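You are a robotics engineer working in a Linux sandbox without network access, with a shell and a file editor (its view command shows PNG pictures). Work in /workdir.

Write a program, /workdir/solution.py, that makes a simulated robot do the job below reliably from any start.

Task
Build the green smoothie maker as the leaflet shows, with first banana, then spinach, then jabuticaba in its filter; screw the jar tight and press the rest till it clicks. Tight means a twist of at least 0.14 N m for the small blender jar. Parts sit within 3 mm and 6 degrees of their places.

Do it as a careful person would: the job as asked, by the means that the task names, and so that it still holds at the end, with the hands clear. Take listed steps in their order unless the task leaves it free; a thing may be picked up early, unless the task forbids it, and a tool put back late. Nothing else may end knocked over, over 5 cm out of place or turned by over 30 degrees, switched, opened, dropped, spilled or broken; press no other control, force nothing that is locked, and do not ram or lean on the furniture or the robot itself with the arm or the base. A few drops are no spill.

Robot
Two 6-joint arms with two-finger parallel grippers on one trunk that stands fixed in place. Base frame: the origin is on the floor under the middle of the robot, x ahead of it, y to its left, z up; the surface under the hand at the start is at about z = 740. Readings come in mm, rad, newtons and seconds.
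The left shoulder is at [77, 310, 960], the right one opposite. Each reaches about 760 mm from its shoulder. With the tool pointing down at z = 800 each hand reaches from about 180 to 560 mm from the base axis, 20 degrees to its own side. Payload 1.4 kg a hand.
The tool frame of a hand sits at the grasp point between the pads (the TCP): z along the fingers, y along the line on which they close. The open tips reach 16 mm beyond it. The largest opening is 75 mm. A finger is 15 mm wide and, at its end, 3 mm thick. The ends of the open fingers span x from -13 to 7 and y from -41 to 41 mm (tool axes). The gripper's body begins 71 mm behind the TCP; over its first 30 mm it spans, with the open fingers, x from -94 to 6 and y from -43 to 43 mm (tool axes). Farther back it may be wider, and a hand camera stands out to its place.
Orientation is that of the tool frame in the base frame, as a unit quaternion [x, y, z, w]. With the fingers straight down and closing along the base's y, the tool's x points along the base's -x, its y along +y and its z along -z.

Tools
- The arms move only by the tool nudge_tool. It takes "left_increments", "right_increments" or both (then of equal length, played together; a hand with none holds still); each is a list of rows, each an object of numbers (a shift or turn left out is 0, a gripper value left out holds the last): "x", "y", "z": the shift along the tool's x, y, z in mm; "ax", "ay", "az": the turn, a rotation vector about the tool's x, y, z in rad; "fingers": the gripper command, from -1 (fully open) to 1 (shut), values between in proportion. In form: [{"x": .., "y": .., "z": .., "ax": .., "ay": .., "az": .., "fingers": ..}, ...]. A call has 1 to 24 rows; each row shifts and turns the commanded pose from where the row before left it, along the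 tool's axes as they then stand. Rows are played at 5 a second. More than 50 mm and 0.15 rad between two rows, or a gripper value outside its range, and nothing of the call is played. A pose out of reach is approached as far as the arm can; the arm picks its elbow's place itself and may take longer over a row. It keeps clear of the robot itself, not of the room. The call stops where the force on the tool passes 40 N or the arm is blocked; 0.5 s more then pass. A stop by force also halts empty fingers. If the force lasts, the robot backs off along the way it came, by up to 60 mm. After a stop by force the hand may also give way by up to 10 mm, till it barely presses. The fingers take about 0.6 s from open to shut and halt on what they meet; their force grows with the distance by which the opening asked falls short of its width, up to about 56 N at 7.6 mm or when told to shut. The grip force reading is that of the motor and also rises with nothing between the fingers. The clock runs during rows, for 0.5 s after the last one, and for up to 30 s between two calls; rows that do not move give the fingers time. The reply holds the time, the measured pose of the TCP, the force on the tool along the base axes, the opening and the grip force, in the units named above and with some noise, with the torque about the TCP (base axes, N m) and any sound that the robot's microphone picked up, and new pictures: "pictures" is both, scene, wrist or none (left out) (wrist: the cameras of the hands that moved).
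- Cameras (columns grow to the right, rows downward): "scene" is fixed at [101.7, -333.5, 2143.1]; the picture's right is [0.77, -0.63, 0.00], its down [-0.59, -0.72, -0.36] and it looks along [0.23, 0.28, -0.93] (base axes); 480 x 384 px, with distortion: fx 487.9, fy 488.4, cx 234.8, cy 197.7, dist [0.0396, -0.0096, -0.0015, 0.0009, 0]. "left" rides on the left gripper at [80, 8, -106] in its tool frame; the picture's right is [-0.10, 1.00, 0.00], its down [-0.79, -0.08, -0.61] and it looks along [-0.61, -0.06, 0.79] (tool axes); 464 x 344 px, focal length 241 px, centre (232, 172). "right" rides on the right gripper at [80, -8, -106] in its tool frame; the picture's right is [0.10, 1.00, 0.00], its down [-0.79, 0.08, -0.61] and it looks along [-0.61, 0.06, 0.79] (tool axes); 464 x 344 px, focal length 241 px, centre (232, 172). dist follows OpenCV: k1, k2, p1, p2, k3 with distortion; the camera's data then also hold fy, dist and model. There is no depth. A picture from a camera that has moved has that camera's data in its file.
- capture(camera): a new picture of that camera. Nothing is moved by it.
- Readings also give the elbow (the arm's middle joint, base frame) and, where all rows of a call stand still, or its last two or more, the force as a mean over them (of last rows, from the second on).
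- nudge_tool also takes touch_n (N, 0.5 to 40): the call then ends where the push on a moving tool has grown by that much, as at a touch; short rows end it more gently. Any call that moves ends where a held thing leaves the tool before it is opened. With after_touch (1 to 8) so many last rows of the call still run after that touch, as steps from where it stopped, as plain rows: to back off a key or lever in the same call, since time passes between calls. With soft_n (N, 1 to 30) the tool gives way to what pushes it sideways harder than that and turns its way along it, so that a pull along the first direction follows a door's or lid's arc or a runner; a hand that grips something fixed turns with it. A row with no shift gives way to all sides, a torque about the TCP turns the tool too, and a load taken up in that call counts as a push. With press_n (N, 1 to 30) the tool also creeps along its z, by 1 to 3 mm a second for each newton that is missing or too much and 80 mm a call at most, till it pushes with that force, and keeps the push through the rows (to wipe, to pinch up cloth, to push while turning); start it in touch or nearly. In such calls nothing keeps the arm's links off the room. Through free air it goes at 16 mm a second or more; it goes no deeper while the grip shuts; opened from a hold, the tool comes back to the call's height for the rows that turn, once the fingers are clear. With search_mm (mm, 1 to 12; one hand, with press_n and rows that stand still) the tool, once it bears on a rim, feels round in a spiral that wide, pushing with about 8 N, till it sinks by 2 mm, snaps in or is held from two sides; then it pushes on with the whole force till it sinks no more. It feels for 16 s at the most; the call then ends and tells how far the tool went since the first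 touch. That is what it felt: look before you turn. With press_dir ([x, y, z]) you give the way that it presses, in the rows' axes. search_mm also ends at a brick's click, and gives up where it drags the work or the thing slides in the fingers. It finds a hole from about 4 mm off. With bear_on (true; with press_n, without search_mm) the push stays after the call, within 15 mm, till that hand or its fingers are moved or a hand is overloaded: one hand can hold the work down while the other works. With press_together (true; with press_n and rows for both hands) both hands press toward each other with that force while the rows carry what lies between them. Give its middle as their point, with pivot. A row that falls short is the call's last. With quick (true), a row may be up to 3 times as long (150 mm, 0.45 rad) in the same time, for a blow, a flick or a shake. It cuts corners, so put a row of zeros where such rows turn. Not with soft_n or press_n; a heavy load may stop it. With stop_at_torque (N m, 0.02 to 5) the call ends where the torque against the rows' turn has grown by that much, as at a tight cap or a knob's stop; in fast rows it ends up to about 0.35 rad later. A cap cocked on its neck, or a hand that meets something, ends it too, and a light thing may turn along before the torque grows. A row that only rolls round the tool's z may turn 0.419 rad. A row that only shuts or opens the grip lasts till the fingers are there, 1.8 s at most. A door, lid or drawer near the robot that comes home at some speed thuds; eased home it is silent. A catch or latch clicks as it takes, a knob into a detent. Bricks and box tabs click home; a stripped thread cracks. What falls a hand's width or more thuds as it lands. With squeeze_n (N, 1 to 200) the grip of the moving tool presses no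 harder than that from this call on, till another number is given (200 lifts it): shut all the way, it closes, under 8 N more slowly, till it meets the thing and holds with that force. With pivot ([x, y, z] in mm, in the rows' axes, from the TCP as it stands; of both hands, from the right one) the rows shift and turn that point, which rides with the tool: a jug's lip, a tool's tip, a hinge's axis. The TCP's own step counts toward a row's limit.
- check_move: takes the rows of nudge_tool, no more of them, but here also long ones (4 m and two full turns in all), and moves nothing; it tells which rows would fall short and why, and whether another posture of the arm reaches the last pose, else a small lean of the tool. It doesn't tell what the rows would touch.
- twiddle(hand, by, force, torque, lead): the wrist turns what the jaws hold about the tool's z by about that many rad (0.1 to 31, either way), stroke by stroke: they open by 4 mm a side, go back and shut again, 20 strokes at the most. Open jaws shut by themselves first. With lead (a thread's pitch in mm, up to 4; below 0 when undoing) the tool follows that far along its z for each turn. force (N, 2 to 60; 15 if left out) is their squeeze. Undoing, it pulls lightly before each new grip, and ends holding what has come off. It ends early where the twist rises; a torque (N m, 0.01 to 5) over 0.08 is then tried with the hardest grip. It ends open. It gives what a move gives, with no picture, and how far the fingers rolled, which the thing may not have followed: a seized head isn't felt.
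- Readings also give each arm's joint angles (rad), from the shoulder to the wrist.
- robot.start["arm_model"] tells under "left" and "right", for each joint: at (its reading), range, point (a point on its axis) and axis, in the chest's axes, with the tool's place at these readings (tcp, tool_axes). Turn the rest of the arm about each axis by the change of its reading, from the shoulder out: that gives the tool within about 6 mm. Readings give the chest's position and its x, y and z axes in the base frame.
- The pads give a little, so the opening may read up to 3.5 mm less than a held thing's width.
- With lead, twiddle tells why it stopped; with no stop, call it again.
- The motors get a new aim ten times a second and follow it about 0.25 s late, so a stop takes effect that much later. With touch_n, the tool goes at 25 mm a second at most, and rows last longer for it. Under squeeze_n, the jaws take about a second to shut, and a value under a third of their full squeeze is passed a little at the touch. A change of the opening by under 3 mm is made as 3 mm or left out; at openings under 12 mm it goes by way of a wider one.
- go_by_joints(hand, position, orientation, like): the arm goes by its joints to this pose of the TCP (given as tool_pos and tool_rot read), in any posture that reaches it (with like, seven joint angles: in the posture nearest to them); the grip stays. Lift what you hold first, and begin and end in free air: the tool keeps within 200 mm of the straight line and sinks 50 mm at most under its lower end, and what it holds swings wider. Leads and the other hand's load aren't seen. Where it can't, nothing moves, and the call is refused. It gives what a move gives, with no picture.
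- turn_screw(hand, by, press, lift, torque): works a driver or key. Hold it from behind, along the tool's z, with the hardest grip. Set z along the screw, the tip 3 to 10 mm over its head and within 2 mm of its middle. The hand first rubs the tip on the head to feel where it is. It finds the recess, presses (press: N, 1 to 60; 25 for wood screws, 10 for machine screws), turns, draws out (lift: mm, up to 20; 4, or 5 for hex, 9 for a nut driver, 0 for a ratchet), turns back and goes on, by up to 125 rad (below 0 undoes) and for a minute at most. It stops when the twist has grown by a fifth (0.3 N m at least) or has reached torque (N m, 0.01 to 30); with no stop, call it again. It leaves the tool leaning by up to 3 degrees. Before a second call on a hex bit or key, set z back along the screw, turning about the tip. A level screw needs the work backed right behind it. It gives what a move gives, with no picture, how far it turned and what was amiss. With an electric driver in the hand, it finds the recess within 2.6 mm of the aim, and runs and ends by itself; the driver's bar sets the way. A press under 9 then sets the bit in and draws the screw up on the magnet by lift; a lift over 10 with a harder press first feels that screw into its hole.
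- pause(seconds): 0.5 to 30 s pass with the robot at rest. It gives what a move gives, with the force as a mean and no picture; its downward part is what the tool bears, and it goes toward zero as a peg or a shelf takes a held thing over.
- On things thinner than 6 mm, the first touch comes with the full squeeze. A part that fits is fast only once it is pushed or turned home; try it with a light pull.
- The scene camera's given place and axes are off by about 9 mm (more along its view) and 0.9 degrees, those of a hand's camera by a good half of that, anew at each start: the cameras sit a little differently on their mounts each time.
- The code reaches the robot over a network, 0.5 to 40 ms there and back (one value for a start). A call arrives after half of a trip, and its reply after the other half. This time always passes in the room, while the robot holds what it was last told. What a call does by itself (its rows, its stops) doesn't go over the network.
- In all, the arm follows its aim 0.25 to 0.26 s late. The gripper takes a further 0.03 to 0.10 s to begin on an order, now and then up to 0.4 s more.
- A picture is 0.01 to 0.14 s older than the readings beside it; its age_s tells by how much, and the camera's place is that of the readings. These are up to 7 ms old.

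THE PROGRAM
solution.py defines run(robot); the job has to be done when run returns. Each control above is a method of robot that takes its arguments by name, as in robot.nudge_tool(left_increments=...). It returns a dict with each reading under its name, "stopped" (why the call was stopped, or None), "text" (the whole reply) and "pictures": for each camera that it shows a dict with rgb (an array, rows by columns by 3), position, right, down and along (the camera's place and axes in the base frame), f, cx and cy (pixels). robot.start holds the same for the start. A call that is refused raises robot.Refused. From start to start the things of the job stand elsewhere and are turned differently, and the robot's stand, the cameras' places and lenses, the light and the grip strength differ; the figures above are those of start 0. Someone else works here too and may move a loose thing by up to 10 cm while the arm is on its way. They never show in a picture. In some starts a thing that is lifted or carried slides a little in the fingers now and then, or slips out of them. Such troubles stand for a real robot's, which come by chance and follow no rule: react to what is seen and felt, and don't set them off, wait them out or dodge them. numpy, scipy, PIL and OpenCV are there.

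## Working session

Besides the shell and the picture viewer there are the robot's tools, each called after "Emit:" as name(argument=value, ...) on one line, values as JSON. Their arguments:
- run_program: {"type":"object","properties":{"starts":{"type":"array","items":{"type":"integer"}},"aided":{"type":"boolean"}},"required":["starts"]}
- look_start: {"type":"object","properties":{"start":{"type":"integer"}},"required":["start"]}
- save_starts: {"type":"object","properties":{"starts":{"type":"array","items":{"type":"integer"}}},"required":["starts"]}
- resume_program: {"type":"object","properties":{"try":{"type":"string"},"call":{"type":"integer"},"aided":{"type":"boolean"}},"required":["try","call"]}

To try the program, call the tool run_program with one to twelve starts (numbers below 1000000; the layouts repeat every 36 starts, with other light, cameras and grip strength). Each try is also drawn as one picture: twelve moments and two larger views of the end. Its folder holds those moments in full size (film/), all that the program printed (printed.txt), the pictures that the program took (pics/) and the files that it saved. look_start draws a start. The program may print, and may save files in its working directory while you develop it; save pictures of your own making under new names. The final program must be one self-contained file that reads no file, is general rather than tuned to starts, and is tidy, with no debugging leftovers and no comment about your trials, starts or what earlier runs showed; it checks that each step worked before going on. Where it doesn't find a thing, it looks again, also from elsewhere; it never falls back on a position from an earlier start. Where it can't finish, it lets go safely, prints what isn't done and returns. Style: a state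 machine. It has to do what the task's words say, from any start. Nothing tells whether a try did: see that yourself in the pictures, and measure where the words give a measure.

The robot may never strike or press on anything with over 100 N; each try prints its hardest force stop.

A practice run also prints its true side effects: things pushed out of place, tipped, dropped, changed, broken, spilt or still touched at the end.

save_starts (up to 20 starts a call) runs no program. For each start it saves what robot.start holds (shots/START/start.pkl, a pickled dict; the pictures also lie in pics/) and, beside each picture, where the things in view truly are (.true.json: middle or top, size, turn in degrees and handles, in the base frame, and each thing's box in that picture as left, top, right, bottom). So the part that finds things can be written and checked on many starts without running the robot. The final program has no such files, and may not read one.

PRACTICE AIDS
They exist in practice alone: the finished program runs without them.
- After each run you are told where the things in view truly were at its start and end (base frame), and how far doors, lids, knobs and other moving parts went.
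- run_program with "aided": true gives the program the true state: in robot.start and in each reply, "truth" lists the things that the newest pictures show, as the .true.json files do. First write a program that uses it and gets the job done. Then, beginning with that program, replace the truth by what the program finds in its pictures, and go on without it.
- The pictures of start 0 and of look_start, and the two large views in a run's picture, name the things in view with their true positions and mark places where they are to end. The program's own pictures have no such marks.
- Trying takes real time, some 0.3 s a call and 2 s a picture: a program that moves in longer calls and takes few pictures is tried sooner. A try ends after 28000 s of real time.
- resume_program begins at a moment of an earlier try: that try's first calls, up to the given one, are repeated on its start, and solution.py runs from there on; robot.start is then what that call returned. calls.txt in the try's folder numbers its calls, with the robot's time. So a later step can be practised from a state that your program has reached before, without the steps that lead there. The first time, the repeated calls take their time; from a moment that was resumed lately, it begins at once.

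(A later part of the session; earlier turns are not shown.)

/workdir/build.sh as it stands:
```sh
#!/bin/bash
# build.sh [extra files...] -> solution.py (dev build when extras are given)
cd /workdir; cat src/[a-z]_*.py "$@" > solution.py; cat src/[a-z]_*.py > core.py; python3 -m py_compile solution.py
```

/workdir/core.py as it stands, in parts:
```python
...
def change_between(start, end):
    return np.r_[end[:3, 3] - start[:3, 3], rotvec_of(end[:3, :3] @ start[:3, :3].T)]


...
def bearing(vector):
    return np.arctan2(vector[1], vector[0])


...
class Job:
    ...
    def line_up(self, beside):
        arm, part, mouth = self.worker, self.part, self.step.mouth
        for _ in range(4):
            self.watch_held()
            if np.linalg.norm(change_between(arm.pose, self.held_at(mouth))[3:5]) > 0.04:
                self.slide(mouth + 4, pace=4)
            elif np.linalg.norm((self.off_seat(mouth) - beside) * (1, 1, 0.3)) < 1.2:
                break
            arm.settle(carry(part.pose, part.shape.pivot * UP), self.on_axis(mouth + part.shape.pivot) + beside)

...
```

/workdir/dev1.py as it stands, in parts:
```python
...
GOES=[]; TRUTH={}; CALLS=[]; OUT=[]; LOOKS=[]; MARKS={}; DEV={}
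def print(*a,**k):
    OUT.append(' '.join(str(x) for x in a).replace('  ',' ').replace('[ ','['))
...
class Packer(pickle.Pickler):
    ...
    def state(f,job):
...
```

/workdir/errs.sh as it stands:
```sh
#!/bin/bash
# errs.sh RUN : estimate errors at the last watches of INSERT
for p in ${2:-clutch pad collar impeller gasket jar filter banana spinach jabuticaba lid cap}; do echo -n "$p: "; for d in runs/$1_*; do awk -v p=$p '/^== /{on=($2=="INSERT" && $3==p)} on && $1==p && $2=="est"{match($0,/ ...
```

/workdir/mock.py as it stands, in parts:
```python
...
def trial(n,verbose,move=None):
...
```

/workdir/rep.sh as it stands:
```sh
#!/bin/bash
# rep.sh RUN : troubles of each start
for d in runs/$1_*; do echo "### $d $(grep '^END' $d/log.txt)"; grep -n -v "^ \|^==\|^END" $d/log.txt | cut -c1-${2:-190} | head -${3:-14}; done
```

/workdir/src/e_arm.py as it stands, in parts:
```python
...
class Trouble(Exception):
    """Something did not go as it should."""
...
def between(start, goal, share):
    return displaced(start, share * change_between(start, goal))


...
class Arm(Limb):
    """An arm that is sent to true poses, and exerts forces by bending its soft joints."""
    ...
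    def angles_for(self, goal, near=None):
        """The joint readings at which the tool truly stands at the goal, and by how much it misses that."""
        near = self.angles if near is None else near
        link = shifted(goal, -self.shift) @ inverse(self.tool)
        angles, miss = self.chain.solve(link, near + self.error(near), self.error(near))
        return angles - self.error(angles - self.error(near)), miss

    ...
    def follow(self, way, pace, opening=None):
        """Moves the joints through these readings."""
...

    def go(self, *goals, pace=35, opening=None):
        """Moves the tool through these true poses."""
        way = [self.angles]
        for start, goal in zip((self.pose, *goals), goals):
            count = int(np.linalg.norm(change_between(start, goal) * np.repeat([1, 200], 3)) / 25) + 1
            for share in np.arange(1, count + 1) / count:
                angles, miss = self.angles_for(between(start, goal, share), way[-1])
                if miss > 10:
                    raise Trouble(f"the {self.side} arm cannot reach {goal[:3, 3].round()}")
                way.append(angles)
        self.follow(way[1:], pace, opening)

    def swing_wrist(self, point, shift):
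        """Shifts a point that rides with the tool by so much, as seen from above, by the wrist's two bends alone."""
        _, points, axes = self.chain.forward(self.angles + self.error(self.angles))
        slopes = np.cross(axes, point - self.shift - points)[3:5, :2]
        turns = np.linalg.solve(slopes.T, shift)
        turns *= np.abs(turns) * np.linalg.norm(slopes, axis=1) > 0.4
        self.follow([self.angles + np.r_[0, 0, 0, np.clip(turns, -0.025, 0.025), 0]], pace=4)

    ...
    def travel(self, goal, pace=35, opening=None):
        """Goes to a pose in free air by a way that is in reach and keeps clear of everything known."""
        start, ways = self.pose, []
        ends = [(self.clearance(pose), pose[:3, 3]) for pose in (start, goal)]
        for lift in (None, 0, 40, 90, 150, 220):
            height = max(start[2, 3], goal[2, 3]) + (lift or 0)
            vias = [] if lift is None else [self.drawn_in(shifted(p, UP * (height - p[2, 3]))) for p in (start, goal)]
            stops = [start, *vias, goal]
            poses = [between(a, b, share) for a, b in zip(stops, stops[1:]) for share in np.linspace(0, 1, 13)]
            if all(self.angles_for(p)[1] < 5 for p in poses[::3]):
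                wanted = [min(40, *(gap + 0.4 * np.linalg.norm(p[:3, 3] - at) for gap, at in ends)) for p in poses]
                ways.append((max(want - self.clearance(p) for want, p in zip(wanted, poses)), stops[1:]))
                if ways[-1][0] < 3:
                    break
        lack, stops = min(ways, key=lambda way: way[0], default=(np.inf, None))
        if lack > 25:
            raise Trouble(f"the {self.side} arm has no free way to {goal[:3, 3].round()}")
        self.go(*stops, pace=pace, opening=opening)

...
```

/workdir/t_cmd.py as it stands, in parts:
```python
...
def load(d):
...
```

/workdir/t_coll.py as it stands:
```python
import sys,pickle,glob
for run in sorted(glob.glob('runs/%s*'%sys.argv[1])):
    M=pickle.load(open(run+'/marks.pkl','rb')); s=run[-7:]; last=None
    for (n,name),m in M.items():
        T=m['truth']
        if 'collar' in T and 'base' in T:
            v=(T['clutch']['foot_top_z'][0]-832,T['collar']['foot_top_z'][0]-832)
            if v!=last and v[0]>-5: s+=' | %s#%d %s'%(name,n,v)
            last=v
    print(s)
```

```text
  search gasket 1 True err [0. 0. 0.] 
  search clutch 1 True err [0. 0. 0.5] 
  search collar 1 True err [0. 0. 0.] 
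  search lid 1 True err [0. 0. 0.5] 
  search base 1 True err [0. 0. 0.] 
  search jabuticaba 1 True err [0. 0. 0.4] 
  search spinach 1 True err [0. 0. 0.5] 
  search banana 1 True err [0. 0. 0.] 
  search filter 8 True err [0. 0. 0.5] 
  search jar 8 True err [0. 0. 0.] 
  search cap 8 True err [0. 0. 0.] 
  search impeller 8 True err [0. 0. 0.] 
  base [0 0 0] clut [0 0 0] pad [0 0 0] coll [0 0 0] impe [0 0 0] gask [0 0 0] jar [0 0 0] filt [0 0 0] bana [0 0 0] spin [0 0 0] jabu [0 0 0] lid [0 
== LOCATE clutch #28 t28 try0
== GRASP clutch #34 t37 try0
  grip swing 0.00 pitch 30 aside -0 place swing 0.00
  clutch est [314. 200. 748.] tilt 0.0 | err [0. 0. 0.5] true tilt 0 yaw -92 (old)
  settle [-0.  0.  2.9] -> [-0. 0. 0.] 1
  #44 t48 l {'squeeze_n': 40} f [0 0 0] w 23.5 gf 0 | 
  in hand [7.6 0. 21.8] axis [-28.6  0. -49.6]
  clutch est [314. 200. 783.] tilt 0.0 | err [0.  0. 35.5] true tilt 0 yaw -92 (old)
== CARRY clutch #47 t51 try0
  clutch est [0. -0. 39.] tilt 0.0 | err [239.4 -197.8 123.5] true tilt 0 yaw -92 (old)
== INSERT clutch #54 t61 try0
  clutch est [-0.1 -0. 20. ] tilt 0.0 | err [239.3 -197.8 104.5] true tilt 0 yaw -92 (old)
  settle [-0.1 -0.  4. ] -> [-0.1 -0.  0. ] 1
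  clutch est [-0.1 -0. 16. ] tilt 0.0 | err [239.3 -197.8 100.5] true tilt 0 yaw -92 (old)
  clutch est [-0.8 0.4 1.3] tilt 0.2 | err [238.5 -197.4  85.8] true tilt 0 yaw -92 (old)
== RELEASE clutch #64 t71 try0
== CHECK clutch #67 t76 try0
  clutch est [0. 0. 0.4] tilt 0.0 | err [239.4 -197.8  84.9] true tilt 0 yaw -92 (old)
== ADVANCE clutch #69 t76 try0
== LOCATE pad #69 t76 try0
== GRASP pad #73 t81 try0
  grip swing 0.00 pitch 30 aside -34 place swing 0.00
  pad est [435. 355. 755.] tilt 0.0 | err [0. 0. 0.] true tilt 0 yaw -92 (old)
  settle [0.1 0.1 2.9] -> [0.1 0.1 0. ] 1
  #82 t90 l {'squeeze_n': 14} f [0 0 0] w 30.1 gf 0 | 
  in hand [5.5 34.2 17.9] axis [-28.6  0. -49.6]
  pad est [434.9 355.1 790. ] tilt 0.0 | err [-0.1 0.1 35. ] true tilt 0 yaw -92 (old)
== CARRY pad #85 t93 try0
  pad est [-0. -0.1 42.4] tilt 0.0 | err [118.3 -352.9 119.4] true tilt 0 yaw -92 (old)
== INSERT pad #92 t102 try0
  pad est [-0.  0. 22.9] tilt 0.0 | err [118.3 -352.8  99.9] true tilt 0 yaw -92 (old)
== RELEASE pad #94 t102 try0
== CHECK pad #96 t105 try0
  pad est [0. 0. 0.] tilt 0.0 | err [118.4 -352.8  77. ] true tilt 0 yaw -92 (old)
== ADVANCE pad #98 t105 try0
== LOCATE collar #98 t105 try0
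== GRASP collar #103 t111 try0
  grip swing 0.00 pitch 32 aside -45 place swing 0.00
  collar est [543. 351. 748.] tilt 0.0 | err [0. 0. 0.] true tilt 0 yaw -92 (old)
  settle [-0. -0. 3.] -> [-0. -0. 0.] 1
  #112 t120 l {'squeeze_n': 50} f [0 0 0] w 8.5 gf 0 | 
  in hand [19.1 45. 39.5] axis [-30.4  0. -48.6]
  collar est [543. 351. 783.] tilt 0.0 | err [0. -0. 35.] true tilt 0 yaw -92 (old)
== CARRY collar #114 t122 try0
  collar est [0.  0.1 42.4] tilt 0.0 | err [10.4 -348.7 126.4] true tilt 0 yaw -92 (old)
== INSERT collar #121 t131 try0
  collar est [-0.1 -0. 24. ] tilt 0.0 | err [10.3 -348.8 108. ] true tilt 0 yaw -92 (old)
  settle [-0.1 -0.  4. ] -> [-0.1 -0.  0. ] 1
  collar est [-0.1 -0. 20. ] tilt 0.0 | err [10.3 -348.8 104. ] true tilt 0 yaw -92 (old)
  collar est [-0.8 0.5 6.3] tilt 0.2 | err [ 9.5 -348.3  90.3] true tilt 0 yaw -92 (old)
== RELEASE collar #130 t138 try0
== CHECK collar #134 t143 try0
  collar est [0. 0. 6.] tilt 0.0 | err [10.4 -348.8  90. ] true tilt 0 yaw -92 (old)
== TAMP collar #136 t143 try0
  collar est [0. 0. 6.] tilt 0.0 | err [10.4 -348.8  90. ] true tilt 0 yaw -92 (old)
  settle [-0.  0.  2.9] -> [-0.  0.  0.1] 1
== CHECK collar #148 t163 try0
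  collar est [0. 0. 6.] tilt 0.0 | err [10.4 -348.8  90. ] true tilt 0 yaw -92 (old)
== ADVANCE collar #150 t163 try0
== LOCATE impeller #150 t163 try0
== GRASP impeller #154 t168 try0
  grip swing 0.00 pitch 34 aside -0 place swing 0.00
  impeller est [326. 335. 748.] tilt 0.0 | err [0. 0. 0.] true tilt 0 yaw -92 (old)
  settle [0. 0.1 3.1] -> [0.  0.1 -0. ] 1
  #164 t180 l {'squeeze_n': 50} f [0 0 0] w 12.7 gf 0 | 
  in hand [12.6 0. 27.7] axis [-32.  0. -47.5]
  impeller est [326. 335.1 783. ] tilt 0.0 | err [-0.  0.1 35. ] true tilt 0 yaw -92 (old)
== CARRY impeller #167 t184 try0
  impeller est [0.1 -0.1 73. ] tilt 0.0 | err [227.4 -332.9 157. ] true tilt 0 yaw -92 (old)
== INSERT impeller #174 t196 try0
  impeller est [-0. 0. 58.] tilt 0.0 | err [227.3 -332.8 142. ] true tilt 0 yaw -92 (old)
  settle [-0. -0. 4.] -> [-0. -0. 0.] 1
  impeller est [-0. 0. 54.] tilt 0.0 | err [227.3 -332.8 138. ] true tilt 0 yaw -92 (old)
  impeller est [-0.9 0.6 21.3] tilt 0.2 | err [226.4 -332.3 105.3] true tilt 0 yaw -92 (old)
== RELEASE impeller #183 t205 try0
== CHECK impeller #187 t210 try0
  impeller est [0. 0. 22.] tilt 0.0 | err [227.4 -332.8 106. ] true tilt 0 yaw -92 (old)
== ADVANCE impeller #189 t210 try0
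== LOCATE gasket #189 t210 try0
== GRASP gasket #193 t215 try0
  grip swing 0.00 pitch 32 aside -36 place swing 0.00
  gasket est [430. 221. 755.] tilt 0.0 | err [0. 0. 0.] true tilt 0 yaw -92 (old)
  settle [-0. 0. 3.] -> [-0. 0. 0.] 1
  #202 t224 l {'squeeze_n': 12} f [0 0 0] w 7.8 gf 0 | 
  in hand [4.3 35.8 15.7] axis [-30.4  0. -48.6]
  gasket est [429.9 221. 790. ] tilt 0.0 | err [-0.1 0. 35. ] true tilt 0 yaw -92 (old)
== CARRY gasket #205 t227 try0
  gasket est [0.1 -0. 73. ] tilt 0.0 | err [123.4 -218.8 150. ] true tilt 0 yaw -92 (old)
== INSERT gasket #212 t235 try0
  gasket est [-0. -0. 56.] tilt 0.0 | err [123.3 -218.8 133. ] true tilt 0 yaw -92 (old)
  settle [-0. -0. 4.] -> [-0. -0. 0.] 1
  gasket est [-0. -0. 52.] tilt 0.0 | err [123.3 -218.8 129. ] true tilt 0 yaw -92 (old)
== RELEASE gasket #217 t237 try0
== CHECK gasket #219 t240 try0
  gasket est [0. 0. 26.] tilt 0.0 | err [123.4 -218.8 103. ] true tilt 0 yaw -92 (old)
== ADVANCE gasket #221 t240 try0
== LOCATE jar #221 t240 try0
  bearing base near 0 -> -147 true -147.0
  bearing jar near 0 -> -85 true -85.0
== GRASP jar #229 t247 try0
  grip swing -0.07 pitch 48 aside 47 place swing 0.07
  jar est [537.3 -228.1 748. ] tilt 0.0 | err [0. 0. 0.] true tilt 0 yaw -85 (old)
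  settle [-0. -0.1 3. ] -> [-0. -0.1 -0. ] 1
  #238 t257 r {'squeeze_n': 200} f [0 0 0] w 4.0 gf 0 | 
  in hand [112.4 -34.2 104. ] axis [-42.4 -5.3 -38.2]
  jar est [535.3 -228.9 781.5] tilt 0.5 | err [-2.1 -0.8 33.5] true tilt 0 yaw -85 (old)
== CARRY jar #242 t262 try0
  jar est [-0.3 -0.5 73.4] tilt 0.1 | err [15.7 229.8 157.4] true tilt 0 yaw -85 (old)
  bearing jar near -55 -> -55 true -85.0
  jar est [0. 0. 73.] tilt 0.0 | err [16. 230.3 157. ] true tilt 0 yaw -85 (old)
== INSERT jar #252 t271 try0
  jar est [0. 0. 58.] tilt 0.0 | err [16. 230.3 142. ] true tilt 0 yaw -85 (old)
  settle [0. -0. 4.] -> [0. -0. 0.] 1
  jar est [0. 0. 54.] tilt 0.0 | err [16. 230.3 138. ] true tilt 0 yaw -85 (old)
  jar est [0.8 0.7 35.7] tilt 0.2 | err [16.8 230.9 119.7] true tilt 0 yaw -85 (old)
== RELEASE jar #261 t279 try0
== CHECK jar #265 t285 try0
  jar est [0. 0. 35.] tilt 0.0 | err [16. 230.3 119. ] true tilt 0 yaw -85 (old)
== SCREW jar #267 t285 try0
  settle [-1.4 -0.8 3. ] -> [-0.1 0.  0.7] 2
  #274 t294 r {'squeeze_n': 7} f [0 0 0] w 4.0 gf 0 | 
  #275 t295 r {'squeeze_n': 200} f [0 0 0] w 4.0 gf 0 |  tw0.00
  stroke 60 pitch 56 rim 49.4 screwed 60 handle -115 twist 0.00 true: jar -85.0 tilt 0 -84.0 coll -92.0 -84.0 base -57.0
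  settle [-1.4 -0.8 3. ] -> [-0.  0.1 0.7] 2
  #287 t319 r {'squeeze_n': 7} f [0 0 0] w 4.0 gf 0 | 
  #288 t320 r {'squeeze_n': 200} f [0 0 0] w 4.0 gf 0 |  tw0.00
  stroke 60 pitch 56 rim 49.4 screwed 119 handle -174 twist 0.00 true: jar -85.0 tilt 0 -84.0 coll -92.0 -84.0 base -57.0
  settle [-1.4 -0.8 3. ] -> [-0.1 0.  0.7] 2
  #300 t343 r {'squeeze_n': 7} f [0 0 0] w 4.0 gf 0 | 
  #301 t344 r {'squeeze_n': 200} f [0 0 0] w 4.0 gf 0 |  tw0.00
  stroke 60 pitch 56 rim 49.4 screwed 179 handle 126 twist 0.00 true: jar -85.0 tilt 0 -84.0 coll -92.0 -84.0 base -57.0
  settle [-1.4 -0.8 3. ] -> [0. -0.  0.7] 2
  #313 t368 r {'squeeze_n': 7} f [0 0 0] w 4.0 gf 0 | 
  #314 t369 r {'squeeze_n': 200} f [0 0 0] w 4.0 gf 0 |  tw0.00
  stroke 60 pitch 56 rim 49.4 screwed 239 handle 66 twist 0.00 true: jar -85.0 tilt 0 -84.0 coll -92.0 -84.0 base -57.0
real	0m59.514s
user	0m54.442s
sys	0m0.223s
```

```bash
cd /workdir && sed -i 's/(1, 1, 0.3)) < 1.2/(1, 1, 0.5)) < 1.25/' src/f_job.py && ./build.sh dev1.py && cp core.py /tmp/core_m.py && python3 mock.py 1 -v | grep -v "look" | cut -c1-150 | sed -n '/TIGHTEN/,$p' | grep -v "settle\|final" | head -70
```

```text
== TIGHTEN jar #333 t400 try0
  #350 t428 r {'squeeze_n': 7} f [0 0 0] w 4.0 gf 0 | 
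  #351 t429 r {'squeeze_n': 200} f [0 0 0] w 4.0 gf 0 |  tw0.00 tw0.00 tw0.00 tw0.00 tw0.00 tw0.00 tw0.00 tw0.00 tw0.00 tw0.00 tw0.00 tw0.00 tw0.00 tw
  stroke 60 pitch 56 rim 49.4 screwed 359 handle -74 twist 0.25 true: jar -93.0 tilt 0 -84.0 coll -91.0 -84.0 base -78.0
  #376 t475 r {'squeeze_n': 7} f [0 0 0] w 4.0 gf 0 | 
  #377 t476 r {'squeeze_n': 200} f [0 0 0] w 4.0 gf 0 |  tw0.50 tw0.50
  stroke 60 pitch 56 rim 49.4 screwed 367 handle -83 twist 0.50 true: jar -93.0 tilt 0 -84.0 coll -91.0 -84.0 base -78.0
== ADVANCE jar #387 t495 try0
== LOCATE filter #387 t495 try0
== GRASP filter #393 t505 try0
  grip swing 0.00 pitch 50 aside 0 place swing -0.00
  filter est [456. -384. 748.] tilt 0.0 | err [0. 0. 0.5] true tilt 0 yaw -93 (old)
  #402 t515 r {'squeeze_n': 30} f [0 0 0] w 40.5 gf 0 | 
  in hand [105.3 -0.  98.7] axis [-43.9  0. -36.8]
  filter est [456. -384.  783.1] tilt 0.0 | err [-0. -0. 35.6] true tilt 0 yaw -93 (old)
== CARRY filter #405 t518 try0
  filter est [-8.2 -5.9 203.7] tilt 15.0 | err [84.7 432.9 288.2] true tilt 0 yaw -93 (old)
  filter est [-3.8 -2.8 134.7] tilt 7.0 | err [89.1 436. 219.2] true tilt 0 yaw -93 (old)
  filter est [-0. -0. 65.] tilt 0.0 | err [92.9 438.8 149.5] true tilt 0 yaw -93 (old)
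== INSERT filter #419 t537 try0
  filter est [0.1 0.1 46. ] tilt 0.0 | err [93. 438.9 130.5] true tilt 0 yaw -93 (old)
  filter est [0.1 0.1 42. ] tilt 0.0 | err [93. 438.9 126.5] true tilt 0 yaw -93 (old)
  filter est [0.1 0.1 30. ] tilt 0.0 | err [93. 438.9 114.5] true tilt 0 yaw -93 (old)
== RELEASE filter #427 t542 try0
== CHECK filter #430 t547 try0
  filter est [0. 0. 26.] tilt 0.0 | err [92.9 438.8 110.5] true tilt 0 yaw -93 (old)
== ADVANCE filter #432 t547 try0
== LOCATE banana #432 t547 try0
== GRASP banana #436 t552 try0
  grip swing 0.25 pitch 54 aside 0 place swing -0.00
  banana est [341. -208. 748.] tilt 0.0 | err [0. 0. 0.] true tilt 0 yaw -93 (old)
  #446 t567 r {'squeeze_n': 3.5} f [0 0 0] w 26.9 gf 0 | 
  in hand [28.7 0. 31.3] axis [-46.4  0. -33.7]
  banana est [341. -207.9 783. ] tilt 0.0 | err [-0.  0.1 35. ] true tilt 0 yaw -93 (old)
== CARRY banana #449 t571 try0
  banana est [-0.1 -0.1 205. ] tilt 1.0 | err [207.8 262.7 289. ] true tilt 0 yaw -93 (old)
== INSERT banana #456 t583 try0
  banana est [0.1  0.1 175. ] tilt 0.0 | err [208. 262.9 259. ] true tilt 0 yaw -93 (old)
  banana est [0.1  0.1 171. ] tilt 0.0 | err [208. 262.9 255. ] true tilt 0 yaw -93 (old)
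  banana est [0.1  0.1 152. ] tilt 0.0 | err [208. 262.9 236. ] true tilt 0 yaw -93 (old)
== RELEASE banana #464 t589 try0
== CHECK banana #466 t592 try0
== ADVANCE banana #467 t592 try0
== LOCATE spinach #467 t592 try0
locate: the right arm cannot reach [311. -285. 1087.]
== RECOVER spinach #468 t592 try1
== LOCATE spinach #468 t592 try1
locate: the right arm cannot reach [311. -285. 1087.]
== RECOVER spinach #469 t592 try2
== LOCATE spinach #469 t592 try2
== GRASP spinach #474 t599 try2
  grip swing 0.00 pitch 24 aside 0 place swing -0.00
  spinach est [336. -293. 750.] tilt 0.0 | err [0. 0. 0.5] true tilt 0 yaw -93 (old)
  #483 t609 r {'squeeze_n': 3.5} f [0 0 0] w 27.6 gf 0 | 
  in hand [8.  0. 25.7] axis [-23.3  0. -52.3]
  spinach est [336. -293.  785.1] tilt 0.0 | err [0. -0. 35.6] true tilt 0 yaw -93 (old)
== CARRY spinach #486 t612 try2
  spinach est [0.1  0. 204.9] tilt 29.0 | err [213. 347.9 287.4] true tilt 0 yaw -93 (old)
== INSERT spinach #493 t623 try2
  spinach est [-0.  -0. 175.1] tilt 25.0 | err [212.9 347.8 257.5] true tilt 0 yaw -93 (old)
  spinach est [-0.  -0. 171.1] tilt 25.0 | err [212.9 347.8 253.5] true tilt 0 yaw -93 (old)
  spinach est [-0.1 -0. 162. ] tilt 24.0 | err [212.8 347.8 244.5] true tilt 0 yaw -93 (old)
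== RELEASE spinach #501 t627 try2
== CHECK spinach #504 t631 try2
== ADVANCE spinach #505 t631 try2
== LOCATE jabuticaba #505 t631 try0
== GRASP jabuticaba #510 t638 try0
  grip swing 0.00 pitch 24 aside 0 place swing -0.00
  jabuticaba est [331. -378. 750.] tilt 0.0 | err [0. 0. 0.4] true tilt 0 yaw -93 (old)
  #519 t648 r {'squeeze_n': 3.5} f [0 0 0] w 25.5 gf 0 | 
```

```bash
cd /workdir && python3 - <<'E'
def edit(path,*pairs):
    s=open(path).read()
    for a,b in pairs:
        assert s.count(a)==1,(path,a,s.count(a))
        s=s.replace(a,b)
    open(path,'w').write(s)
s=open('src/e_arm.py').read()
a=s.index('    def go(self'); b=s.index('    def swing_wrist')
s=s[:a]+'''    def way_through(self, goals):
        """The joint readings that lead the tool through these true poses, or None if they leave its reach."""
        way = [self.angles]
        for start, goal in zip((self.pose, *goals), goals):
            count = int(np.linalg.norm(change_between(start, goal) * np.repeat([1, 200], 3)) / 25) + 1
            for share in np.arange(1, count + 1) / count:
                angles, miss = self.angles_for(between(start, goal, share), way[-1])
                if miss > 10:
                    return None
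                way.append(angles)
        return way[1:]

    def go(self, *goals, pace=35, opening=None):
        way = self.way_through(goals)
        if way is None:
            raise Trouble(f"the {self.side} arm cannot reach {goals[-1][:3, 3].round()}")
        self.follow(way, pace, opening)

'''+s[b:]
open('src/e_arm.py','w').write(s)
edit('src/e_arm.py',('''            poses = [between(a, b, share) for a, b in zip(stops, stops[1:]) for share in np.linspace(0, 1, 13)]
            if all(self.angles_for(p)[1] < 5 for p in poses[::3]):
''','''            if self.way_through(stops[1:]):
                poses = [between(a, b, share) for a, b in zip(stops, stops[1:]) for share in np.linspace(0, 1, 13)]
'''))
E
./build.sh dev1.py; cat > dbg.py <<'E'
import mock,sys,numpy as np
src=open('/workdir/dev1.py').read()
extra='''
_tr=Arm.travel
def tr(arm,goal,**k):
    q0=arm.angles; n=len(GOES); _tr(arm,goal,**k)
    import builtins; builtins.print(DEV['job'].state.name,DEV['job'].todo[0].name if DEV['job'].todo else '',arm.side,goal[:3,3].round(),'pitch %.0f yaw %.0f'%(np.degrees(np.arccos(-goal[2,2])),np.degrees(bearing(goal[:3,1]))-90),arm.angles.round(2).tolist())
Arm.travel=tr
'''
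import builtins
o=builtins.open
class F:
    def read(s): return src+extra
builtins.open=lambda f,*a,**k: F() if f=='/workdir/dev1.py' else o(f,*a,**k)
mock.trial(int(sys.argv[1]),False)
E
python3 dbg.py 1 | tail -32; python3 -c "
import pickle;st=pickle.load(open('shots/0/start.pkl','rb'));print(st['arm_model']['right']['range'])"
```

```text
CARRY impeller left [545.  57. 935.] pitch 28 yaw -27 [0.47, 0.86, 0.82, 0.98, 1.57, -0.0]
LOCATE gasket left [409. 249. 865.] pitch 26 yaw -7 [0.15, 0.17, 2.14, 0.38, 1.58, 0.02]
GRASP gasket left [448. 216. 806.] pitch 26 yaw -12 [0.21, 0.45, 2.04, 0.2, 1.57, 0.0]
CARRY gasket left [528.  26. 921.] pitch 26 yaw -30 [0.53, 0.9, 0.79, 1.0, 1.57, 0.0]
LOCATE jar left [ 405.  230. 1084.] pitch 36 yaw -52 [0.07, 0.07, 1.39, 1.23, 1.11, -0.74]
LOCATE jar right [ 432. -248.  993.] pitch 26 yaw 7 [0.14, 0.14, 1.65, 0.9, 1.58, 0.02]
GRASP jar right [ 526. -199.  943.] pitch 54 yaw 18 [0.22, 0.21, 2.0, -0.02, 1.55, -0.13]
CARRY jar right [ 519.   93. 1054.] pitch 54 yaw 35 [0.75, 0.73, 0.78, 0.7, 1.74, 0.01]
LOCATE filter left [ 413.  163. 1044.] pitch 36 yaw -41 [0.3, 0.04, 1.61, 0.9, 1.33, -0.34]
LOCATE filter right [ 353. -353.  983.] pitch 26 yaw -12 [-0.18, -0.16, 1.98, 0.86, 1.59, 0.03]
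GRASP filter right [ 448. -382.  932.] pitch 50 yaw -12 [-0.21, -0.03, 2.27, 0.03, 1.57, 0.0]
CARRY filter right [ 519.   33. 1175.] pitch 65 yaw 36 [0.63, 0.51, 0.77, 0.72, 1.57, 0.0]
LOCATE banana right [ 294. -215.  899.] pitch 18 yaw 18 [0.35, -0.17, 2.3, 0.69, 1.58, 0.03]
GRASP banana right [ 334. -213.  833.] pitch 54 yaw 32 [0.16, -0.13, 2.92, -0.55, 1.24, -0.25]
CARRY banana right [ 542.   50. 1078.] pitch 55 yaw 36 [0.63, 0.68, 0.77, 0.73, 1.57, 0.0]
LOCATE spinach right [ 311. -285.  895.] pitch 10 yaw 1 [0.06, -0.02, 2.18, 0.81, 1.58, 0.03]
GRASP spinach right [ 333. -293.  826.] pitch 24 yaw 1 [0.03, 0.0, 2.5, 0.22, 1.57, 0.0]
CARRY spinach right [ 542.   50. 1061.] pitch 53 yaw 36 [0.63, 0.7, 0.79, 0.72, 1.57, -0.0]
LOCATE jabuticaba right [ 293. -358.  888.] pitch 18 yaw -16 [-0.24, -0.19, 2.36, 0.65, 1.58, 0.04]
GRASP jabuticaba right [ 328. -377.  823.] pitch 24 yaw -16 [-0.28, 0.03, 2.48, 0.21, 1.57, 0.0]
CARRY jabuticaba right [ 542.   50. 1060.] pitch 53 yaw 36 [0.63, 0.7, 0.8, 0.72, 1.57, -0.0]
LOCATE lid right [ 432.  -73. 1061.] pitch 36 yaw 50 [0.49, 0.27, 1.26, 1.0, 1.35, -0.31]
LOCATE lid left [507. 248. 880.] pitch 26 yaw -6 [0.12, 0.49, 1.64, 0.55, 1.58, 0.02]
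GRASP lid left [560. 250. 821.] pitch 44 yaw -6 [0.1, 0.59, 1.88, -0.1, 1.57, 0.0]
CARRY lid left [ 543.   58. 1068.] pitch 44 yaw -27 [0.47, 0.61, 0.82, 0.95, 1.57, 0.0]
LOCATE cap left [ 413.  163. 1070.] pitch 36 yaw -41 [0.3, 0.06, 1.48, 1.01, 1.33, -0.34]
LOCATE cap right [ 494. -371.  881.] pitch 26 yaw -10 [-0.16, 0.45, 1.7, 0.54, 1.58, 0.02]
GRASP cap right [ 543. -389.  821.] pitch 52 yaw -10 [-0.18, 0.54, 2.09, -0.39, 1.57, -0.0]
CARRY cap right [ 541.   49. 1087.] pitch 56 yaw 36 [0.63, 0.68, 0.76, 0.73, 1.57, 0.0]
FINISH  right [ 330. -300. 1005.] pitch 0 yaw 0 [-0.0, 0.16, 1.55, 1.43, 1.57, -0.0]
FINISH  left [ 330.  300. 1005.] pitch 0 yaw 0 [0.0, 0.16, 1.55, 1.43, 1.57, 0.0]
1 [549.  55.]  | t776 calls 622 looks 231 arms 145 CARRY pad {}
[[-2.58309, 3.01942], [-1.53589, 2.05949], [0.0, 0.0], [0.03491, 3.05433], [-1.53589, 1.53589], [0.03491, 3.10669], [-2.05949, 2.05949]]
```

```bash
cd /workdir && mkdir -p /tmp/mk && ./build.sh dev1.py && (nohup python3 mock.py $(seq 0 35) > /tmp/mk/all.txt 2>&1 &) ; sleep 1
```

```text
(no output)
```

Emit:
run_program(starts=[10,11,12,13,14,15], aided=true)

```text
start 10: the program ran to its end; ended at 1648 s after 1017 calls; force stops 0; side effects: none; picture: runs/043_start10/film.png
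truly, at the start (base frame, mm): green motor base middle [560.0, -2.0, 793.0], turned -117.0 degrees; jar pad middle [458.0, 350.0, 758.0], turned -86.0 degrees; impeller plate middle [353.0, 317.0, 759.0], turned -86.0 degrees; gasket middle [468.0, 215.0, 757.0], turned -86.0 degrees; filter tube middle [459.0, -393.0, 817.0], turned -93.0 degrees; banana chunk middle [342.0, -217.0, 768.0], turned -93.0 degrees; frozen spinach ball middle [338.0, -302.0, 764.0], turned -93.0 degrees; frozen jabuticaba middle [334.0, -387.0, 763.0], turned -93.0 degrees; drive clutch middle [355.0, 182.0, 756.0], turned -86.0 degrees; jar collar middle [566.0, 357.0, 769.0], turned -86.0 degrees; small blender jar middle [545.0, -271.0, 823.0], turned -93.0 degrees; black jar lid middle [576.0, 223.0, 761.0], turned -86.0 degrees; filler cap middle [554.0, -397.0, 762.0], turned -93.0 degrees; grey draining board middle [464.0, 280.0, 747.0], turned -86.0 degrees; beige fruit board middle [443.0, -307.0, 746.0], turned -93.0 degrees
truly, at the end (base frame, mm): green motor base middle [560.0, -2.0, 793.0], turned -117.0 degrees; filter tube middle [563.0, -2.0, 927.0], turned -49.0 degrees; banana chunk middle [564.0, -3.0, 896.0], turned -89.0 degrees; frozen spinach ball middle [563.0, -2.0, 930.0], turned -63.0 degrees; frozen jabuticaba middle [564.0, -2.0, 958.0], turned -47.0 degrees; jar collar middle [563.0, -4.0, 859.0], turned -125.0 degrees; small blender jar middle [555.0, -21.0, 937.0], turned -117.0 degrees; black jar lid middle [563.0, -4.0, 1018.0], turned -109.0 degrees; filler cap middle [554.0, -397.0, 762.0], turned -93.0 degrees; beige fruit board middle [443.0, -307.0, 746.0], turned -93.0 degrees; grey draining board middle [464.0, 280.0, 747.0], turned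 -86.0 degrees

start 11: the program ran to its end; ended at 1259 s after 804 calls; force stops 0; side effects: none; picture: runs/043_start11/film.png
truly, at the start (base frame, mm): green motor base middle [534.0, -21.0, 793.0], turned -112.0 degrees; jar pad middle [467.0, 329.0, 758.0], turned -89.0 degrees; impeller plate middle [360.0, 302.0, 759.0], turned -89.0 degrees; gasket middle [470.0, 194.0, 757.0], turned -89.0 degrees; filter tube middle [456.0, -382.0, 817.0], turned -99.0 degrees; banana chunk middle [358.0, -195.0, 768.0], turned -99.0 degrees; frozen spinach ball middle [345.0, -279.0, 764.0], turned -99.0 degrees; frozen jabuticaba middle [332.0, -363.0, 763.0], turned -99.0 degrees; drive clutch middle [356.0, 166.0, 756.0], turned -89.0 degrees; jar collar middle [575.0, 332.0, 769.0], turned -89.0 degrees; small blender jar middle [554.0, -270.0, 823.0], turned -99.0 degrees; black jar lid middle [578.0, 197.0, 761.0], turned -89.0 degrees; filler cap middle [550.0, -396.0, 762.0], turned -99.0 degrees; grey draining board middle [469.0, 259.0, 747.0], turned -89.0 degrees; beige fruit board middle [449.0, -295.0, 746.0], turned -99.0 degrees
truly, at the end (base frame, mm): green motor base middle [534.0, -21.0, 793.0], turned -113.0 degrees; impeller plate middle [539.0, -23.0, 865.0], turned -129.0 degrees; gasket middle [537.0, -22.0, 860.0], turned -111.0 degrees; filter tube middle [537.0, -22.0, 927.0], turned -56.0 degrees; banana chunk middle [538.0, -21.0, 896.0], turned -88.0 degrees; frozen spinach ball middle [536.0, -21.0, 930.0], turned -72.0 degrees; frozen jabuticaba middle [539.0, -24.0, 958.0], turned -56.0 degrees; jar collar middle [538.0, -22.0, 859.0], turned -130.0 degrees; small blender jar middle [530.0, -39.0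, 937.0], turned -115.0 degrees; black jar lid middle [538.0, -22.0, 1018.0], turned -112.0 degrees; filler cap middle [538.0, -22.0, 1034.0], turned -58.0 degrees; beige fruit board middle [449.0, -295.0, 746.0], turned -99.0 degrees; grey draining board middle [469.0, 260.0, 747.0], turned -89.0 degrees

start 12: the program ran to its end; ended at 1385 s after 890 calls; force stops 0; side effects: none; picture: runs/043_start12/film.png
truly, at the start (base frame, mm): green motor base middle [537.0, 27.0, 793.0], turned -85.0 degrees; jar pad middle [463.0, 412.0, 758.0], turned -95.0 degrees; impeller plate middle [354.0, 396.0, 759.0], turned -95.0 degrees; gasket middle [452.0, 277.0, 757.0], turned -95.0 degrees; filter tube middle [472.0, -409.0, 817.0], turned -90.0 degrees; banana chunk middle [346.0, -240.0, 768.0], turned -90.0 degrees; frozen spinach ball middle [347.0, -325.0, 764.0], turned -90.0 degrees; frozen jabuticaba middle [347.0, -410.0, 763.0], turned -90.0 degrees; drive clutch middle [335.0, 262.0, 756.0], turned -95.0 degrees; jar collar middle [571.0, 402.0, 769.0], turned -95.0 degrees; small blender jar middle [552.0, -283.0, 823.0], turned -90.0 degrees; black jar lid middle [560.0, 268.0, 761.0], turned -95.0 degrees; filler cap middle [567.0, -409.0, 762.0], turned -90.0 degrees; grey draining board middle [457.0, 342.0, 747.0], turned -95.0 degrees; beige fruit board middle [452.0, -324.0, 746.0], turned -90.0 degrees
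truly, at the end (base frame, mm): green motor base middle [537.0, 27.0, 793.0], turned -85.0 degrees; gasket middle [540.0, 28.0, 860.0], turned -128.0 degrees; filter tube middle [540.0, 28.0, 927.0], turned -45.0 degrees; banana chunk middle [540.0, 29.0, 896.0], turned -67.0 degrees; frozen spinach ball middle [540.0, 29.0, 930.0], turned -56.0 degrees; frozen jabuticaba middle [542.0, 26.0, 958.0], turned -36.0 degrees; jar collar middle [541.0, 28.0, 859.0], turned -142.0 degrees; small blender jar middle [543.0, 9.0, 937.0], turned -83.0 degrees; black jar lid middle [541.0, 28.0, 1018.0], turned -122.0 degrees; filler cap middle [541.0, 28.0, 1034.0], turned -42.0 degrees; beige fruit board middle [452.0, -324.0, 746.0], turned -90.0 degrees; grey draining board middle [457.0, 342.0, 747.0], turned -95.0 degrees

start 13: the program ran to its end; ended at 1148 s after 728 calls; force stops 0; side effects: none; picture: runs/043_start13/film.png
truly, at the start (base frame, mm): green motor base middle [536.0, -23.0, 793.0], turned -84.0 degrees; jar pad middle [458.0, 383.0, 758.0], turned -85.0 degrees; impeller plate middle [352.0, 349.0, 759.0], turned -85.0 degrees; gasket middle [468.0, 248.0, 757.0], turned -85.0 degrees; filter tube middle [462.0, -394.0, 817.0], turned -94.0 degrees; banana chunk middle [348.0, -216.0, 768.0], turned -94.0 degrees; frozen spinach ball middle [343.0, -301.0, 764.0], turned -94.0 degrees; frozen jabuticaba middle [337.0, -386.0, 763.0], turned -94.0 degrees; drive clutch middle [356.0, 214.0, 756.0], turned -85.0 degrees; jar collar middle [565.0, 392.0, 769.0], turned -85.0 degrees; small blender jar middle [550.0, -273.0, 823.0], turned -94.0 degrees; black jar lid middle [576.0, 257.0, 761.0], turned -85.0 degrees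; filler cap middle [557.0, -400.0, 762.0], turned -94.0 degrees; grey draining board middle [463.0, 313.0, 747.0], turned -85.0 degrees; beige fruit board middle [448.0, -308.0, 746.0], turned -94.0 degrees
truly, at the end (base frame, mm): green motor base middle [537.0, -24.0, 793.0], turned -83.0 degrees; impeller plate middle [542.0, -25.0, 865.0], turned -137.0 degrees; gasket middle [543.0, -23.0, 860.0], turned -114.0 degrees; filter tube middle [542.0, -23.0, 927.0], turned -50.0 degrees; banana chunk middle [542.0, -24.0, 896.0], turned -77.0 degrees; frozen spinach ball middle [541.0, -24.0, 930.0], turned -56.0 degrees; frozen jabuticaba middle [542.0, -21.0, 958.0], turned -43.0 degrees; jar collar middle [542.0, -24.0, 859.0], turned -136.0 degrees; small blender jar middle [543.0, -43.0, 937.0], turned -87.0 degrees; black jar lid middle [542.0, -24.0, 1018.0], turned -114.0 degrees; filler cap middle [542.0, -24.0, 1034.0], turned -52.0 degrees; beige fruit board middle [448.0, -308.0, 746.0], turned -94.0 degrees; grey draining board middle [463.0, 313.0, 747.0], turned -85.0 degrees

start 14: the program ran to its end; ended at 1412 s after 905 calls; force stops 0; side effects: none; picture: runs/043_start14/film.png
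truly, at the start (base frame, mm): green motor base middle [568.0, 11.0, 793.0], turned -83.0 degrees; jar pad middle [444.0, 360.0, 758.0], turned -93.0 degrees; impeller plate middle [335.0, 341.0, 759.0], turned -93.0 degrees; gasket middle [436.0, 225.0, 757.0], turned -93.0 degrees; filter tube middle [478.0, -369.0, 817.0], turned -91.0 degrees; banana chunk middle [354.0, -198.0, 768.0], turned -91.0 degrees; frozen spinach ball middle [354.0, -283.0, 764.0], turned -91.0 degrees; frozen jabuticaba middle [353.0, -368.0, 763.0], turned -91.0 degrees; drive clutch middle [320.0, 207.0, 756.0], turned -93.0 degrees; jar collar middle [552.0, 353.0, 769.0], turned -93.0 degrees; small blender jar middle [559.0, -244.0, 823.0], turned -91.0 degrees; black jar lid middle [544.0, 219.0, 761.0], turned -93.0 degrees; filler cap middle [573.0, -370.0, 762.0], turned -91.0 degrees; grey draining board middle [440.0, 290.0, 747.0], turned -93.0 degrees; beige fruit board middle [459.0, -284.0, 746.0], turned -91.0 degrees
truly, at the end (base frame, mm): green motor base middle [568.0, 11.0, 793.0], turned -83.0 degrees; gasket middle [573.0, 12.0, 860.0], turned 173.0 degrees; filter tube middle [573.0, 13.0, 927.0], turned -45.0 degrees; banana chunk middle [573.0, 14.0, 896.0], turned -81.0 degrees; frozen spinach ball middle [573.0, 14.0, 930.0], turned -61.0 degrees; frozen jabuticaba middle [575.0, 12.0, 958.0], turned -46.0 degrees; jar collar middle [573.0, 11.0, 859.0], turned 157.0 degrees; small blender jar middle [556.0, 3.0, 937.0], turned -153.0 degrees; black jar lid middle [573.0, 11.0, 1018.0], turned -119.0 degrees; filler cap middle [573.0, 11.0, 1034.0], turned -52.0 degrees; grey draining board middle [440.0, 290.0, 747.0], turned -93.0 degrees; beige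 fruit board middle [459.0, -284.0, 746.0], turned -91.0 degrees

start 15: the program ran to its end; ended at 1239 s after 789 calls; force stops 0; side effects: none; picture: runs/043_start15/film.png
truly, at the start (base frame, mm): green motor base middle [529.0, 40.0, 793.0], turned -78.0 degrees; jar pad middle [467.0, 395.0, 758.0], turned -90.0 degrees; impeller plate middle [359.0, 370.0, 759.0], turned -90.0 degrees; gasket middle [467.0, 260.0, 757.0], turned -90.0 degrees; filter tube middle [467.0, -397.0, 817.0], turned -87.0 degrees; banana chunk middle [333.0, -233.0, 768.0], turned -87.0 degrees; frozen spinach ball middle [338.0, -318.0, 764.0], turned -87.0 degrees; frozen jabuticaba middle [342.0, -403.0, 763.0], turned -87.0 degrees; drive clutch middle [352.0, 235.0, 756.0], turned -90.0 degrees; jar collar middle [575.0, 396.0, 769.0], turned -90.0 degrees; small blender jar middle [540.0, -267.0, 823.0], turned -87.0 degrees; black jar lid middle [575.0, 261.0, 761.0], turned -90.0 degrees; filler cap middle [562.0, -392.0, 762.0], turned -87.0 degrees; beige fruit board middle [443.0, -313.0, 746.0], turned -87.0 degrees; grey draining board middle [467.0, 325.0, 747.0], turned -90.0 degrees
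truly, at the end (base frame, mm): green motor base middle [529.0, 40.0, 793.0], turned -78.0 degrees; gasket middle [532.0, 42.0, 860.0], turned -141.0 degrees; filter tube middle [533.0, 44.0, 927.0], turned -40.0 degrees; banana chunk middle [533.0, 45.0, 896.0], turned -94.0 degrees; frozen spinach ball middle [533.0, 44.0, 930.0], turned -48.0 degrees; frozen jabuticaba middle [531.0, 42.0, 958.0], turned -33.0 degrees; jar collar middle [533.0, 41.0, 859.0], turned -155.0 degrees; small blender jar middle [531.0, 22.0, 937.0], turned -94.0 degrees; black jar lid middle [533.0, 41.0, 1018.0], turned -113.0 degrees; filler cap middle [533.0, 41.0, 1034.0], turned -41.0 degrees; beige fruit board middle [443.0, -313.0, 746.0], turned -87.0 degrees; grey draining board middle [467.0, 325.0, 747.0], turned -90.0 degrees
```

```bash
cd /workdir; ./rep.sh 043; python3 t_coll.py 043; cat /tmp/mk/all.txt | cut -c1-200; ./errs.sh 043
```

```text
### runs/043_start10 END t1648 calls 1017 looks 304 real 3171 cpu 180
282:screw: the right arm cannot reach [594. -49. 1025.]
510:insert: the left arm fell short: stopped in row 10 (left hand): the arm was blocked; the commanded pose is now the measured one
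521:insert: the left arm cannot reach [559. -10. 1053.]
553:check: the lid has not clicked
599:check: the lid has not clicked
606:tamp: the left arm fell short: stopped in row 10 (left hand): the arm was blocked (hand on something outside); the commanded pose is now the measured one
613:check: the lid has not clicked
634:insert: the left arm cannot reach [559. -10. 1052.]
667:tamp: the left arm fell short: stopped in row 12 (left hand): the arm was blocked (hand on something outside); the commanded pose is now the measured one
680:tamp: the left arm fell short: stopped in row 11 (left hand): the arm was blocked (hand on something outside); the commanded pose is now the measured one
683:Not done: lid, cap.
### runs/043_start11 END t1259 calls 804 looks 253 real 2319 cpu 153
558:The smoothie maker is built.
### runs/043_start12 END t1385 calls 890 looks 277 real 2415 cpu 174
472:check: the jabuticaba sits askew
507:grasp: the lid is not where it was
519:grasp: the lid is not where it was
531:grasp: the lid is not where it was
610:The smoothie maker is built.
### runs/043_start13 END t1148 calls 728 looks 237 real 2207 cpu 151
530:The smoothie maker is built.
### runs/043_start14 END t1412 calls 905 looks 264 real 2436 cpu 163
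278:screw: the fingers missed the jar's rim
500:!! TRUTH moved lid [544. 219. 747.5] -> [522. 273. 747.5] tilt 0 yaw -93.0
503:grasp: the lid is not where it was
571:insert: the right arm cannot reach [566.  6. 1071.]
597:The smoothie maker is built.
### runs/043_start15 END t1239 calls 789 looks 239 real 2121 cpu 151
535:The smoothie maker is built.
start10 | INSERT clutch#55 (13.0, -84.0) | RELEASE clutch#67 (0.0, -84.0) | CARRY collar#131 (0.0, -54.0) | INSERT collar#138 (0.0, 19.0) | RELEASE collar#159 (0.0, 7.0) | CHECK collar#162 (0.0, 8.0) | CHECK collar#178 (0.0, 6.0) | INSERT lid#760 (0.0, 14.0) | RECOVER lid#763 (0.0, 15.0) | CARRY lid#765 (0.0, 23.0) | INSERT lid#770 (0.0, 26.0) | RELEASE lid#785 (0.0, 6.0) | CARRY lid#827 (0.0, 12.0) | INSERT lid#832 (0.0, 17.0) | RELEASE lid#868 (0.0, 7.0) | CHECK lid#871 (0.0, 8.0) | CHECK lid#896 (0.0, 6.0) | CARRY lid#930 (0.0, 10.0) | INSERT lid#935 (0.0, 17.0) | RECOVER lid#948 (0.0, 16.0) | CARRY lid#950 (0.0, 24.0) | INSERT lid#955 (0.0, 27.0) | RELEASE lid#979 (0.0, 7.0) | CHECK lid#982 (0.0, 8.0) | RECOVER lid#995 (0.0, 6.0)
start11 | INSERT clutch#54 (19.0, -84.0) | RELEASE clutch#69 (0.0, -84.0) | CARRY collar#130 (0.0, -53.0) | INSERT collar#137 (0.0, 22.0) | RELEASE collar#157 (0.0, 7.0) | CHECK collar#161 (0.0, 8.0) | CHECK collar#176 (0.0, 6.0)
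start12 | INSERT clutch#68 (11.0, -84.0) | RELEASE clutch#80 (0.0, -84.0) | CARRY collar#149 (0.0, -55.0) | INSERT collar#156 (0.0, 22.0) | RELEASE collar#188 (0.0, 7.0) | CHECK collar#192 (0.0, 8.0) | CHECK collar#209 (0.0, 6.0)
start13 | INSERT clutch#54 (16.0, -84.0) | RELEASE clutch#69 (0.0, -84.0) | CARRY collar#149 (0.0, -55.0) | INSERT collar#156 (0.0, 19.0) | RELEASE collar#162 (0.0, 7.0) | CHECK collar#166 (0.0, 8.0) | CHECK collar#183 (0.0, 6.0) | RELEASE jar#293 (0.0, 7.0) | CHECK jar#297 (0.0, 8.0) | ADVANCE jar#433 (0.0, 6.0)
start14 | INSERT clutch#58 (21.0, -84.0) | RELEASE clutch#69 (0.0, -84.0) | CARRY collar#158 (0.0, -55.0) | INSERT collar#165 (0.0, 20.0) | RELEASE collar#171 (0.0, 7.0) | CHECK collar#175 (0.0, 8.0) | CHECK collar#190 (0.0, 6.0) | CHECK jar#379 (0.0, 8.0) | RELEASE lid#840 (0.0, 6.0)
start15 | INSERT clutch#57 (20.0, -84.0) | RELEASE clutch#75 (0.0, -84.0) | CARRY collar#136 (0.0, -55.0) | INSERT collar#143 (0.0, 22.0) | RELEASE collar#159 (0.0, 7.0) | CHECK collar#163 (0.0, 8.0) | CHECK collar#177 (0.0, 6.0) | TIGHTEN jar#409 (0.0, 8.0) | RELEASE lid#721 (0.0, 6.0)
0 [553.   2.]  | t776 calls 624 looks 231 arms 143 CARRY pad {}
1 [549.  55.]  | t776 calls 622 looks 231 r arms 145 CARRY pad {}
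2 [547.  70.]  | t774 calls 622 looks 231  arms 145 CARRY pad {}
3 [535.  17.]  | t764 calls 622 looks 231  arms 144 CARRY pad {}
4 [549.  12.]  | t774 calls 623 looks 231  arms 143 CARRY pad {}
5 [520. -11.]  | t762 calls 622 looks 231  arms 145 CARRY pad {}
6 [552. -23.]  | t773 calls 626 looks 231  arms 144 CARRY pad {}
7 [576.  63.]  | t779 calls 622 looks 231  arms 142 CARRY pad {}
8 [536.  26.]  | t767 calls 621 looks 231  arms 144 CARRY pad {}
9 [575.  -8.]  | t779 calls 626 looks 231  arms 143 CARRY pad {}
10 [564.  -4.]  | t772 calls 622 looks 231  arms 144 CARRY pad {}
11 [538. -22.]  | t764 calls 623 looks 231  arms 144 CARRY pad {}
12 [541.  27.]  | t776 calls 625 looks 231  arms 145 CARRY pad {}
13 [540. -23.]  | t767 calls 623 looks 231  arms 144 CARRY pad {}
14 [572.  11.]  | t779 calls 623 looks 231  arms 143 CARRY pad {}
15 [533.  41.]  | t770 calls 624 looks 231  arms 146 CARRY pad {}
16 [539. -20.]  | t771 calls 625 looks 231  arms 143 CARRY pad {}
17 [545.  51.]  | t783 calls 625 looks 231  arms 144 CARRY pad {}
18 [552.  59.]  | t776 calls 624 looks 231  arms 144 CARRY pad {}
19 [524.  40.]  | t768 calls 624 looks 231  arms 144 CARRY pad {}
20 [580.  33.]  | t780 calls 623 looks 231 r arms 142 CARRY pad {}
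21 [527.  17.]  | t765 calls 623 looks 231 r arms 145 CARRY pad {}
22 [569.  63.]  | t781 calls 623 looks 231 r arms 143 CARRY pad {}
23 [544.  44.]  | t771 calls 622 looks 231 r arms 144 CARRY pad {}
24 [517. -10.]  | t766 calls 625 looks 231 r arms 145 CARRY pad {}
25 [529.  25.]  | t770 calls 624 looks 231 r arms 145 CARRY pad {}
26 [538.  -3.]  | t766 calls 623 looks 231 r arms 144 CARRY pad {}
27 [573.  27.]  | t781 calls 625 looks 231 r arms 143 CARRY pad {}
28 [562.  23.]  | t776 calls 624 looks 231 r arms 144 CARRY pad {}
29 [559.  -5.]  | t781 calls 624 looks 231 r arms 143 CARRY pad {}
30 [586.  42.]  | t783 calls 623 looks 231 r arms 143 CARRY pad {}
31 [584.  12.]  | t785 calls 626 looks 231 r arms 143 CARRY pad {}
32 [562.  32.]  | t775 calls 625 looks 231 r arms 143 CARRY pad {}
33 [532. -23.]  | t770 calls 627 looks 231 r arms 144 CARRY pad {}
34 [536.  50.]  | t767 calls 622 looks 231 r arms 144 CARRY pad {}
35 [553.  29.]  | t776 calls 623 looks 231 r arms 143 CARRY pad {}
clutch: [0.7 -0.4 0.1] [0.3 -0.4 -0.3] [0.7 0.4 -1. ] [-0.2 0.5 0.4] [1.5 -1. -1.5] [-0. -0.2 -0.7] 
pad: [0.6 -0.9 0.1] [-0.6 0.2 0.7] [-0.9 -0.4 -0.2] [0.2 -1.2 0.1] [-0.6 -0.2 -0.4] [-0.6 -0.3 0.2] 
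collar: [-0.3 -0.1 0.1] [0.2 0.9 0.2] [-0.3 0.1 0.3] [-0.2 -0.  0.3] [-0.6 0.2 -0.2] [-0.7 0.8 0.5] 
impeller: [0.3 -0.1 -0.1] [-0.5 -0.2 0.3] [-0.5 0.3 0.5] [0.5 -0.3 0.3] [-0.3 0.5 -0.5] [-0.5 0.6 -0.6] 
gasket: [0.5 -0.5 -0.6] [-0.  0.7 -0.1] [-0.2 -0.3 -0.5] [0.1 -0.8 -0.4] [-0.2 -0.2 -0.7] [-0.7 0.1 -0.8] 
jar: [-1.  0.2 -1.9] [-3.2 4.1 0.2] [-0.8 1.5 -1.5] [1.9 -2.3 1.7] [-1.5 -0.1 -1.9] [0.3 -0.7 -0.2] 
filter: [1.4 -0.5 0.1] [-1.7 0.5 0.8] [0.3 -0.2 0.9] [0.2 -0.8 0.1] [0. -0.5 -2.8] [1.1 -1.8 -1.1] 
banana: [1.2 -0.4 -0.6] [0. 0.3 0.3] [1.6 -1.3 0.9] [0.1 -1.5 0.1] [0.6 -1.7 -2.1] [1.2 -2.4 -0.3] 
spinach: [1.5 -2.9 -3.7] [-1.8 -0.6 -0.2] [1.7 -3.6 0.5] [-0.3 -2.9 1.2] [-1. -2. -1.4] [-0.5 -2.8 -0.2] 
jabuticaba: [2.3 -1.9 -1. ] [-1.3 -0.  0.4] [2.8 -3.1 1.6] [1. -2.  0.8] [-0.9 -1.5 -0.6] [-0.1 -2.7 -1.2] 
lid: [0.5 0.4 0. ] [-0.3 -0.8 -0.9] [0.9 1.1 0.7] [-1.2 -0.9 -0.3] [0.2 0.6 -0.7] [1.7 2.2 -0.6] 
cap: [0.1 -0. -0.6] [0.2 -0.4 -0.6] [-0.9 -0.3 0.6] [-0.2 -0.  0.2] [0.4 -0.4 0.2] 
```

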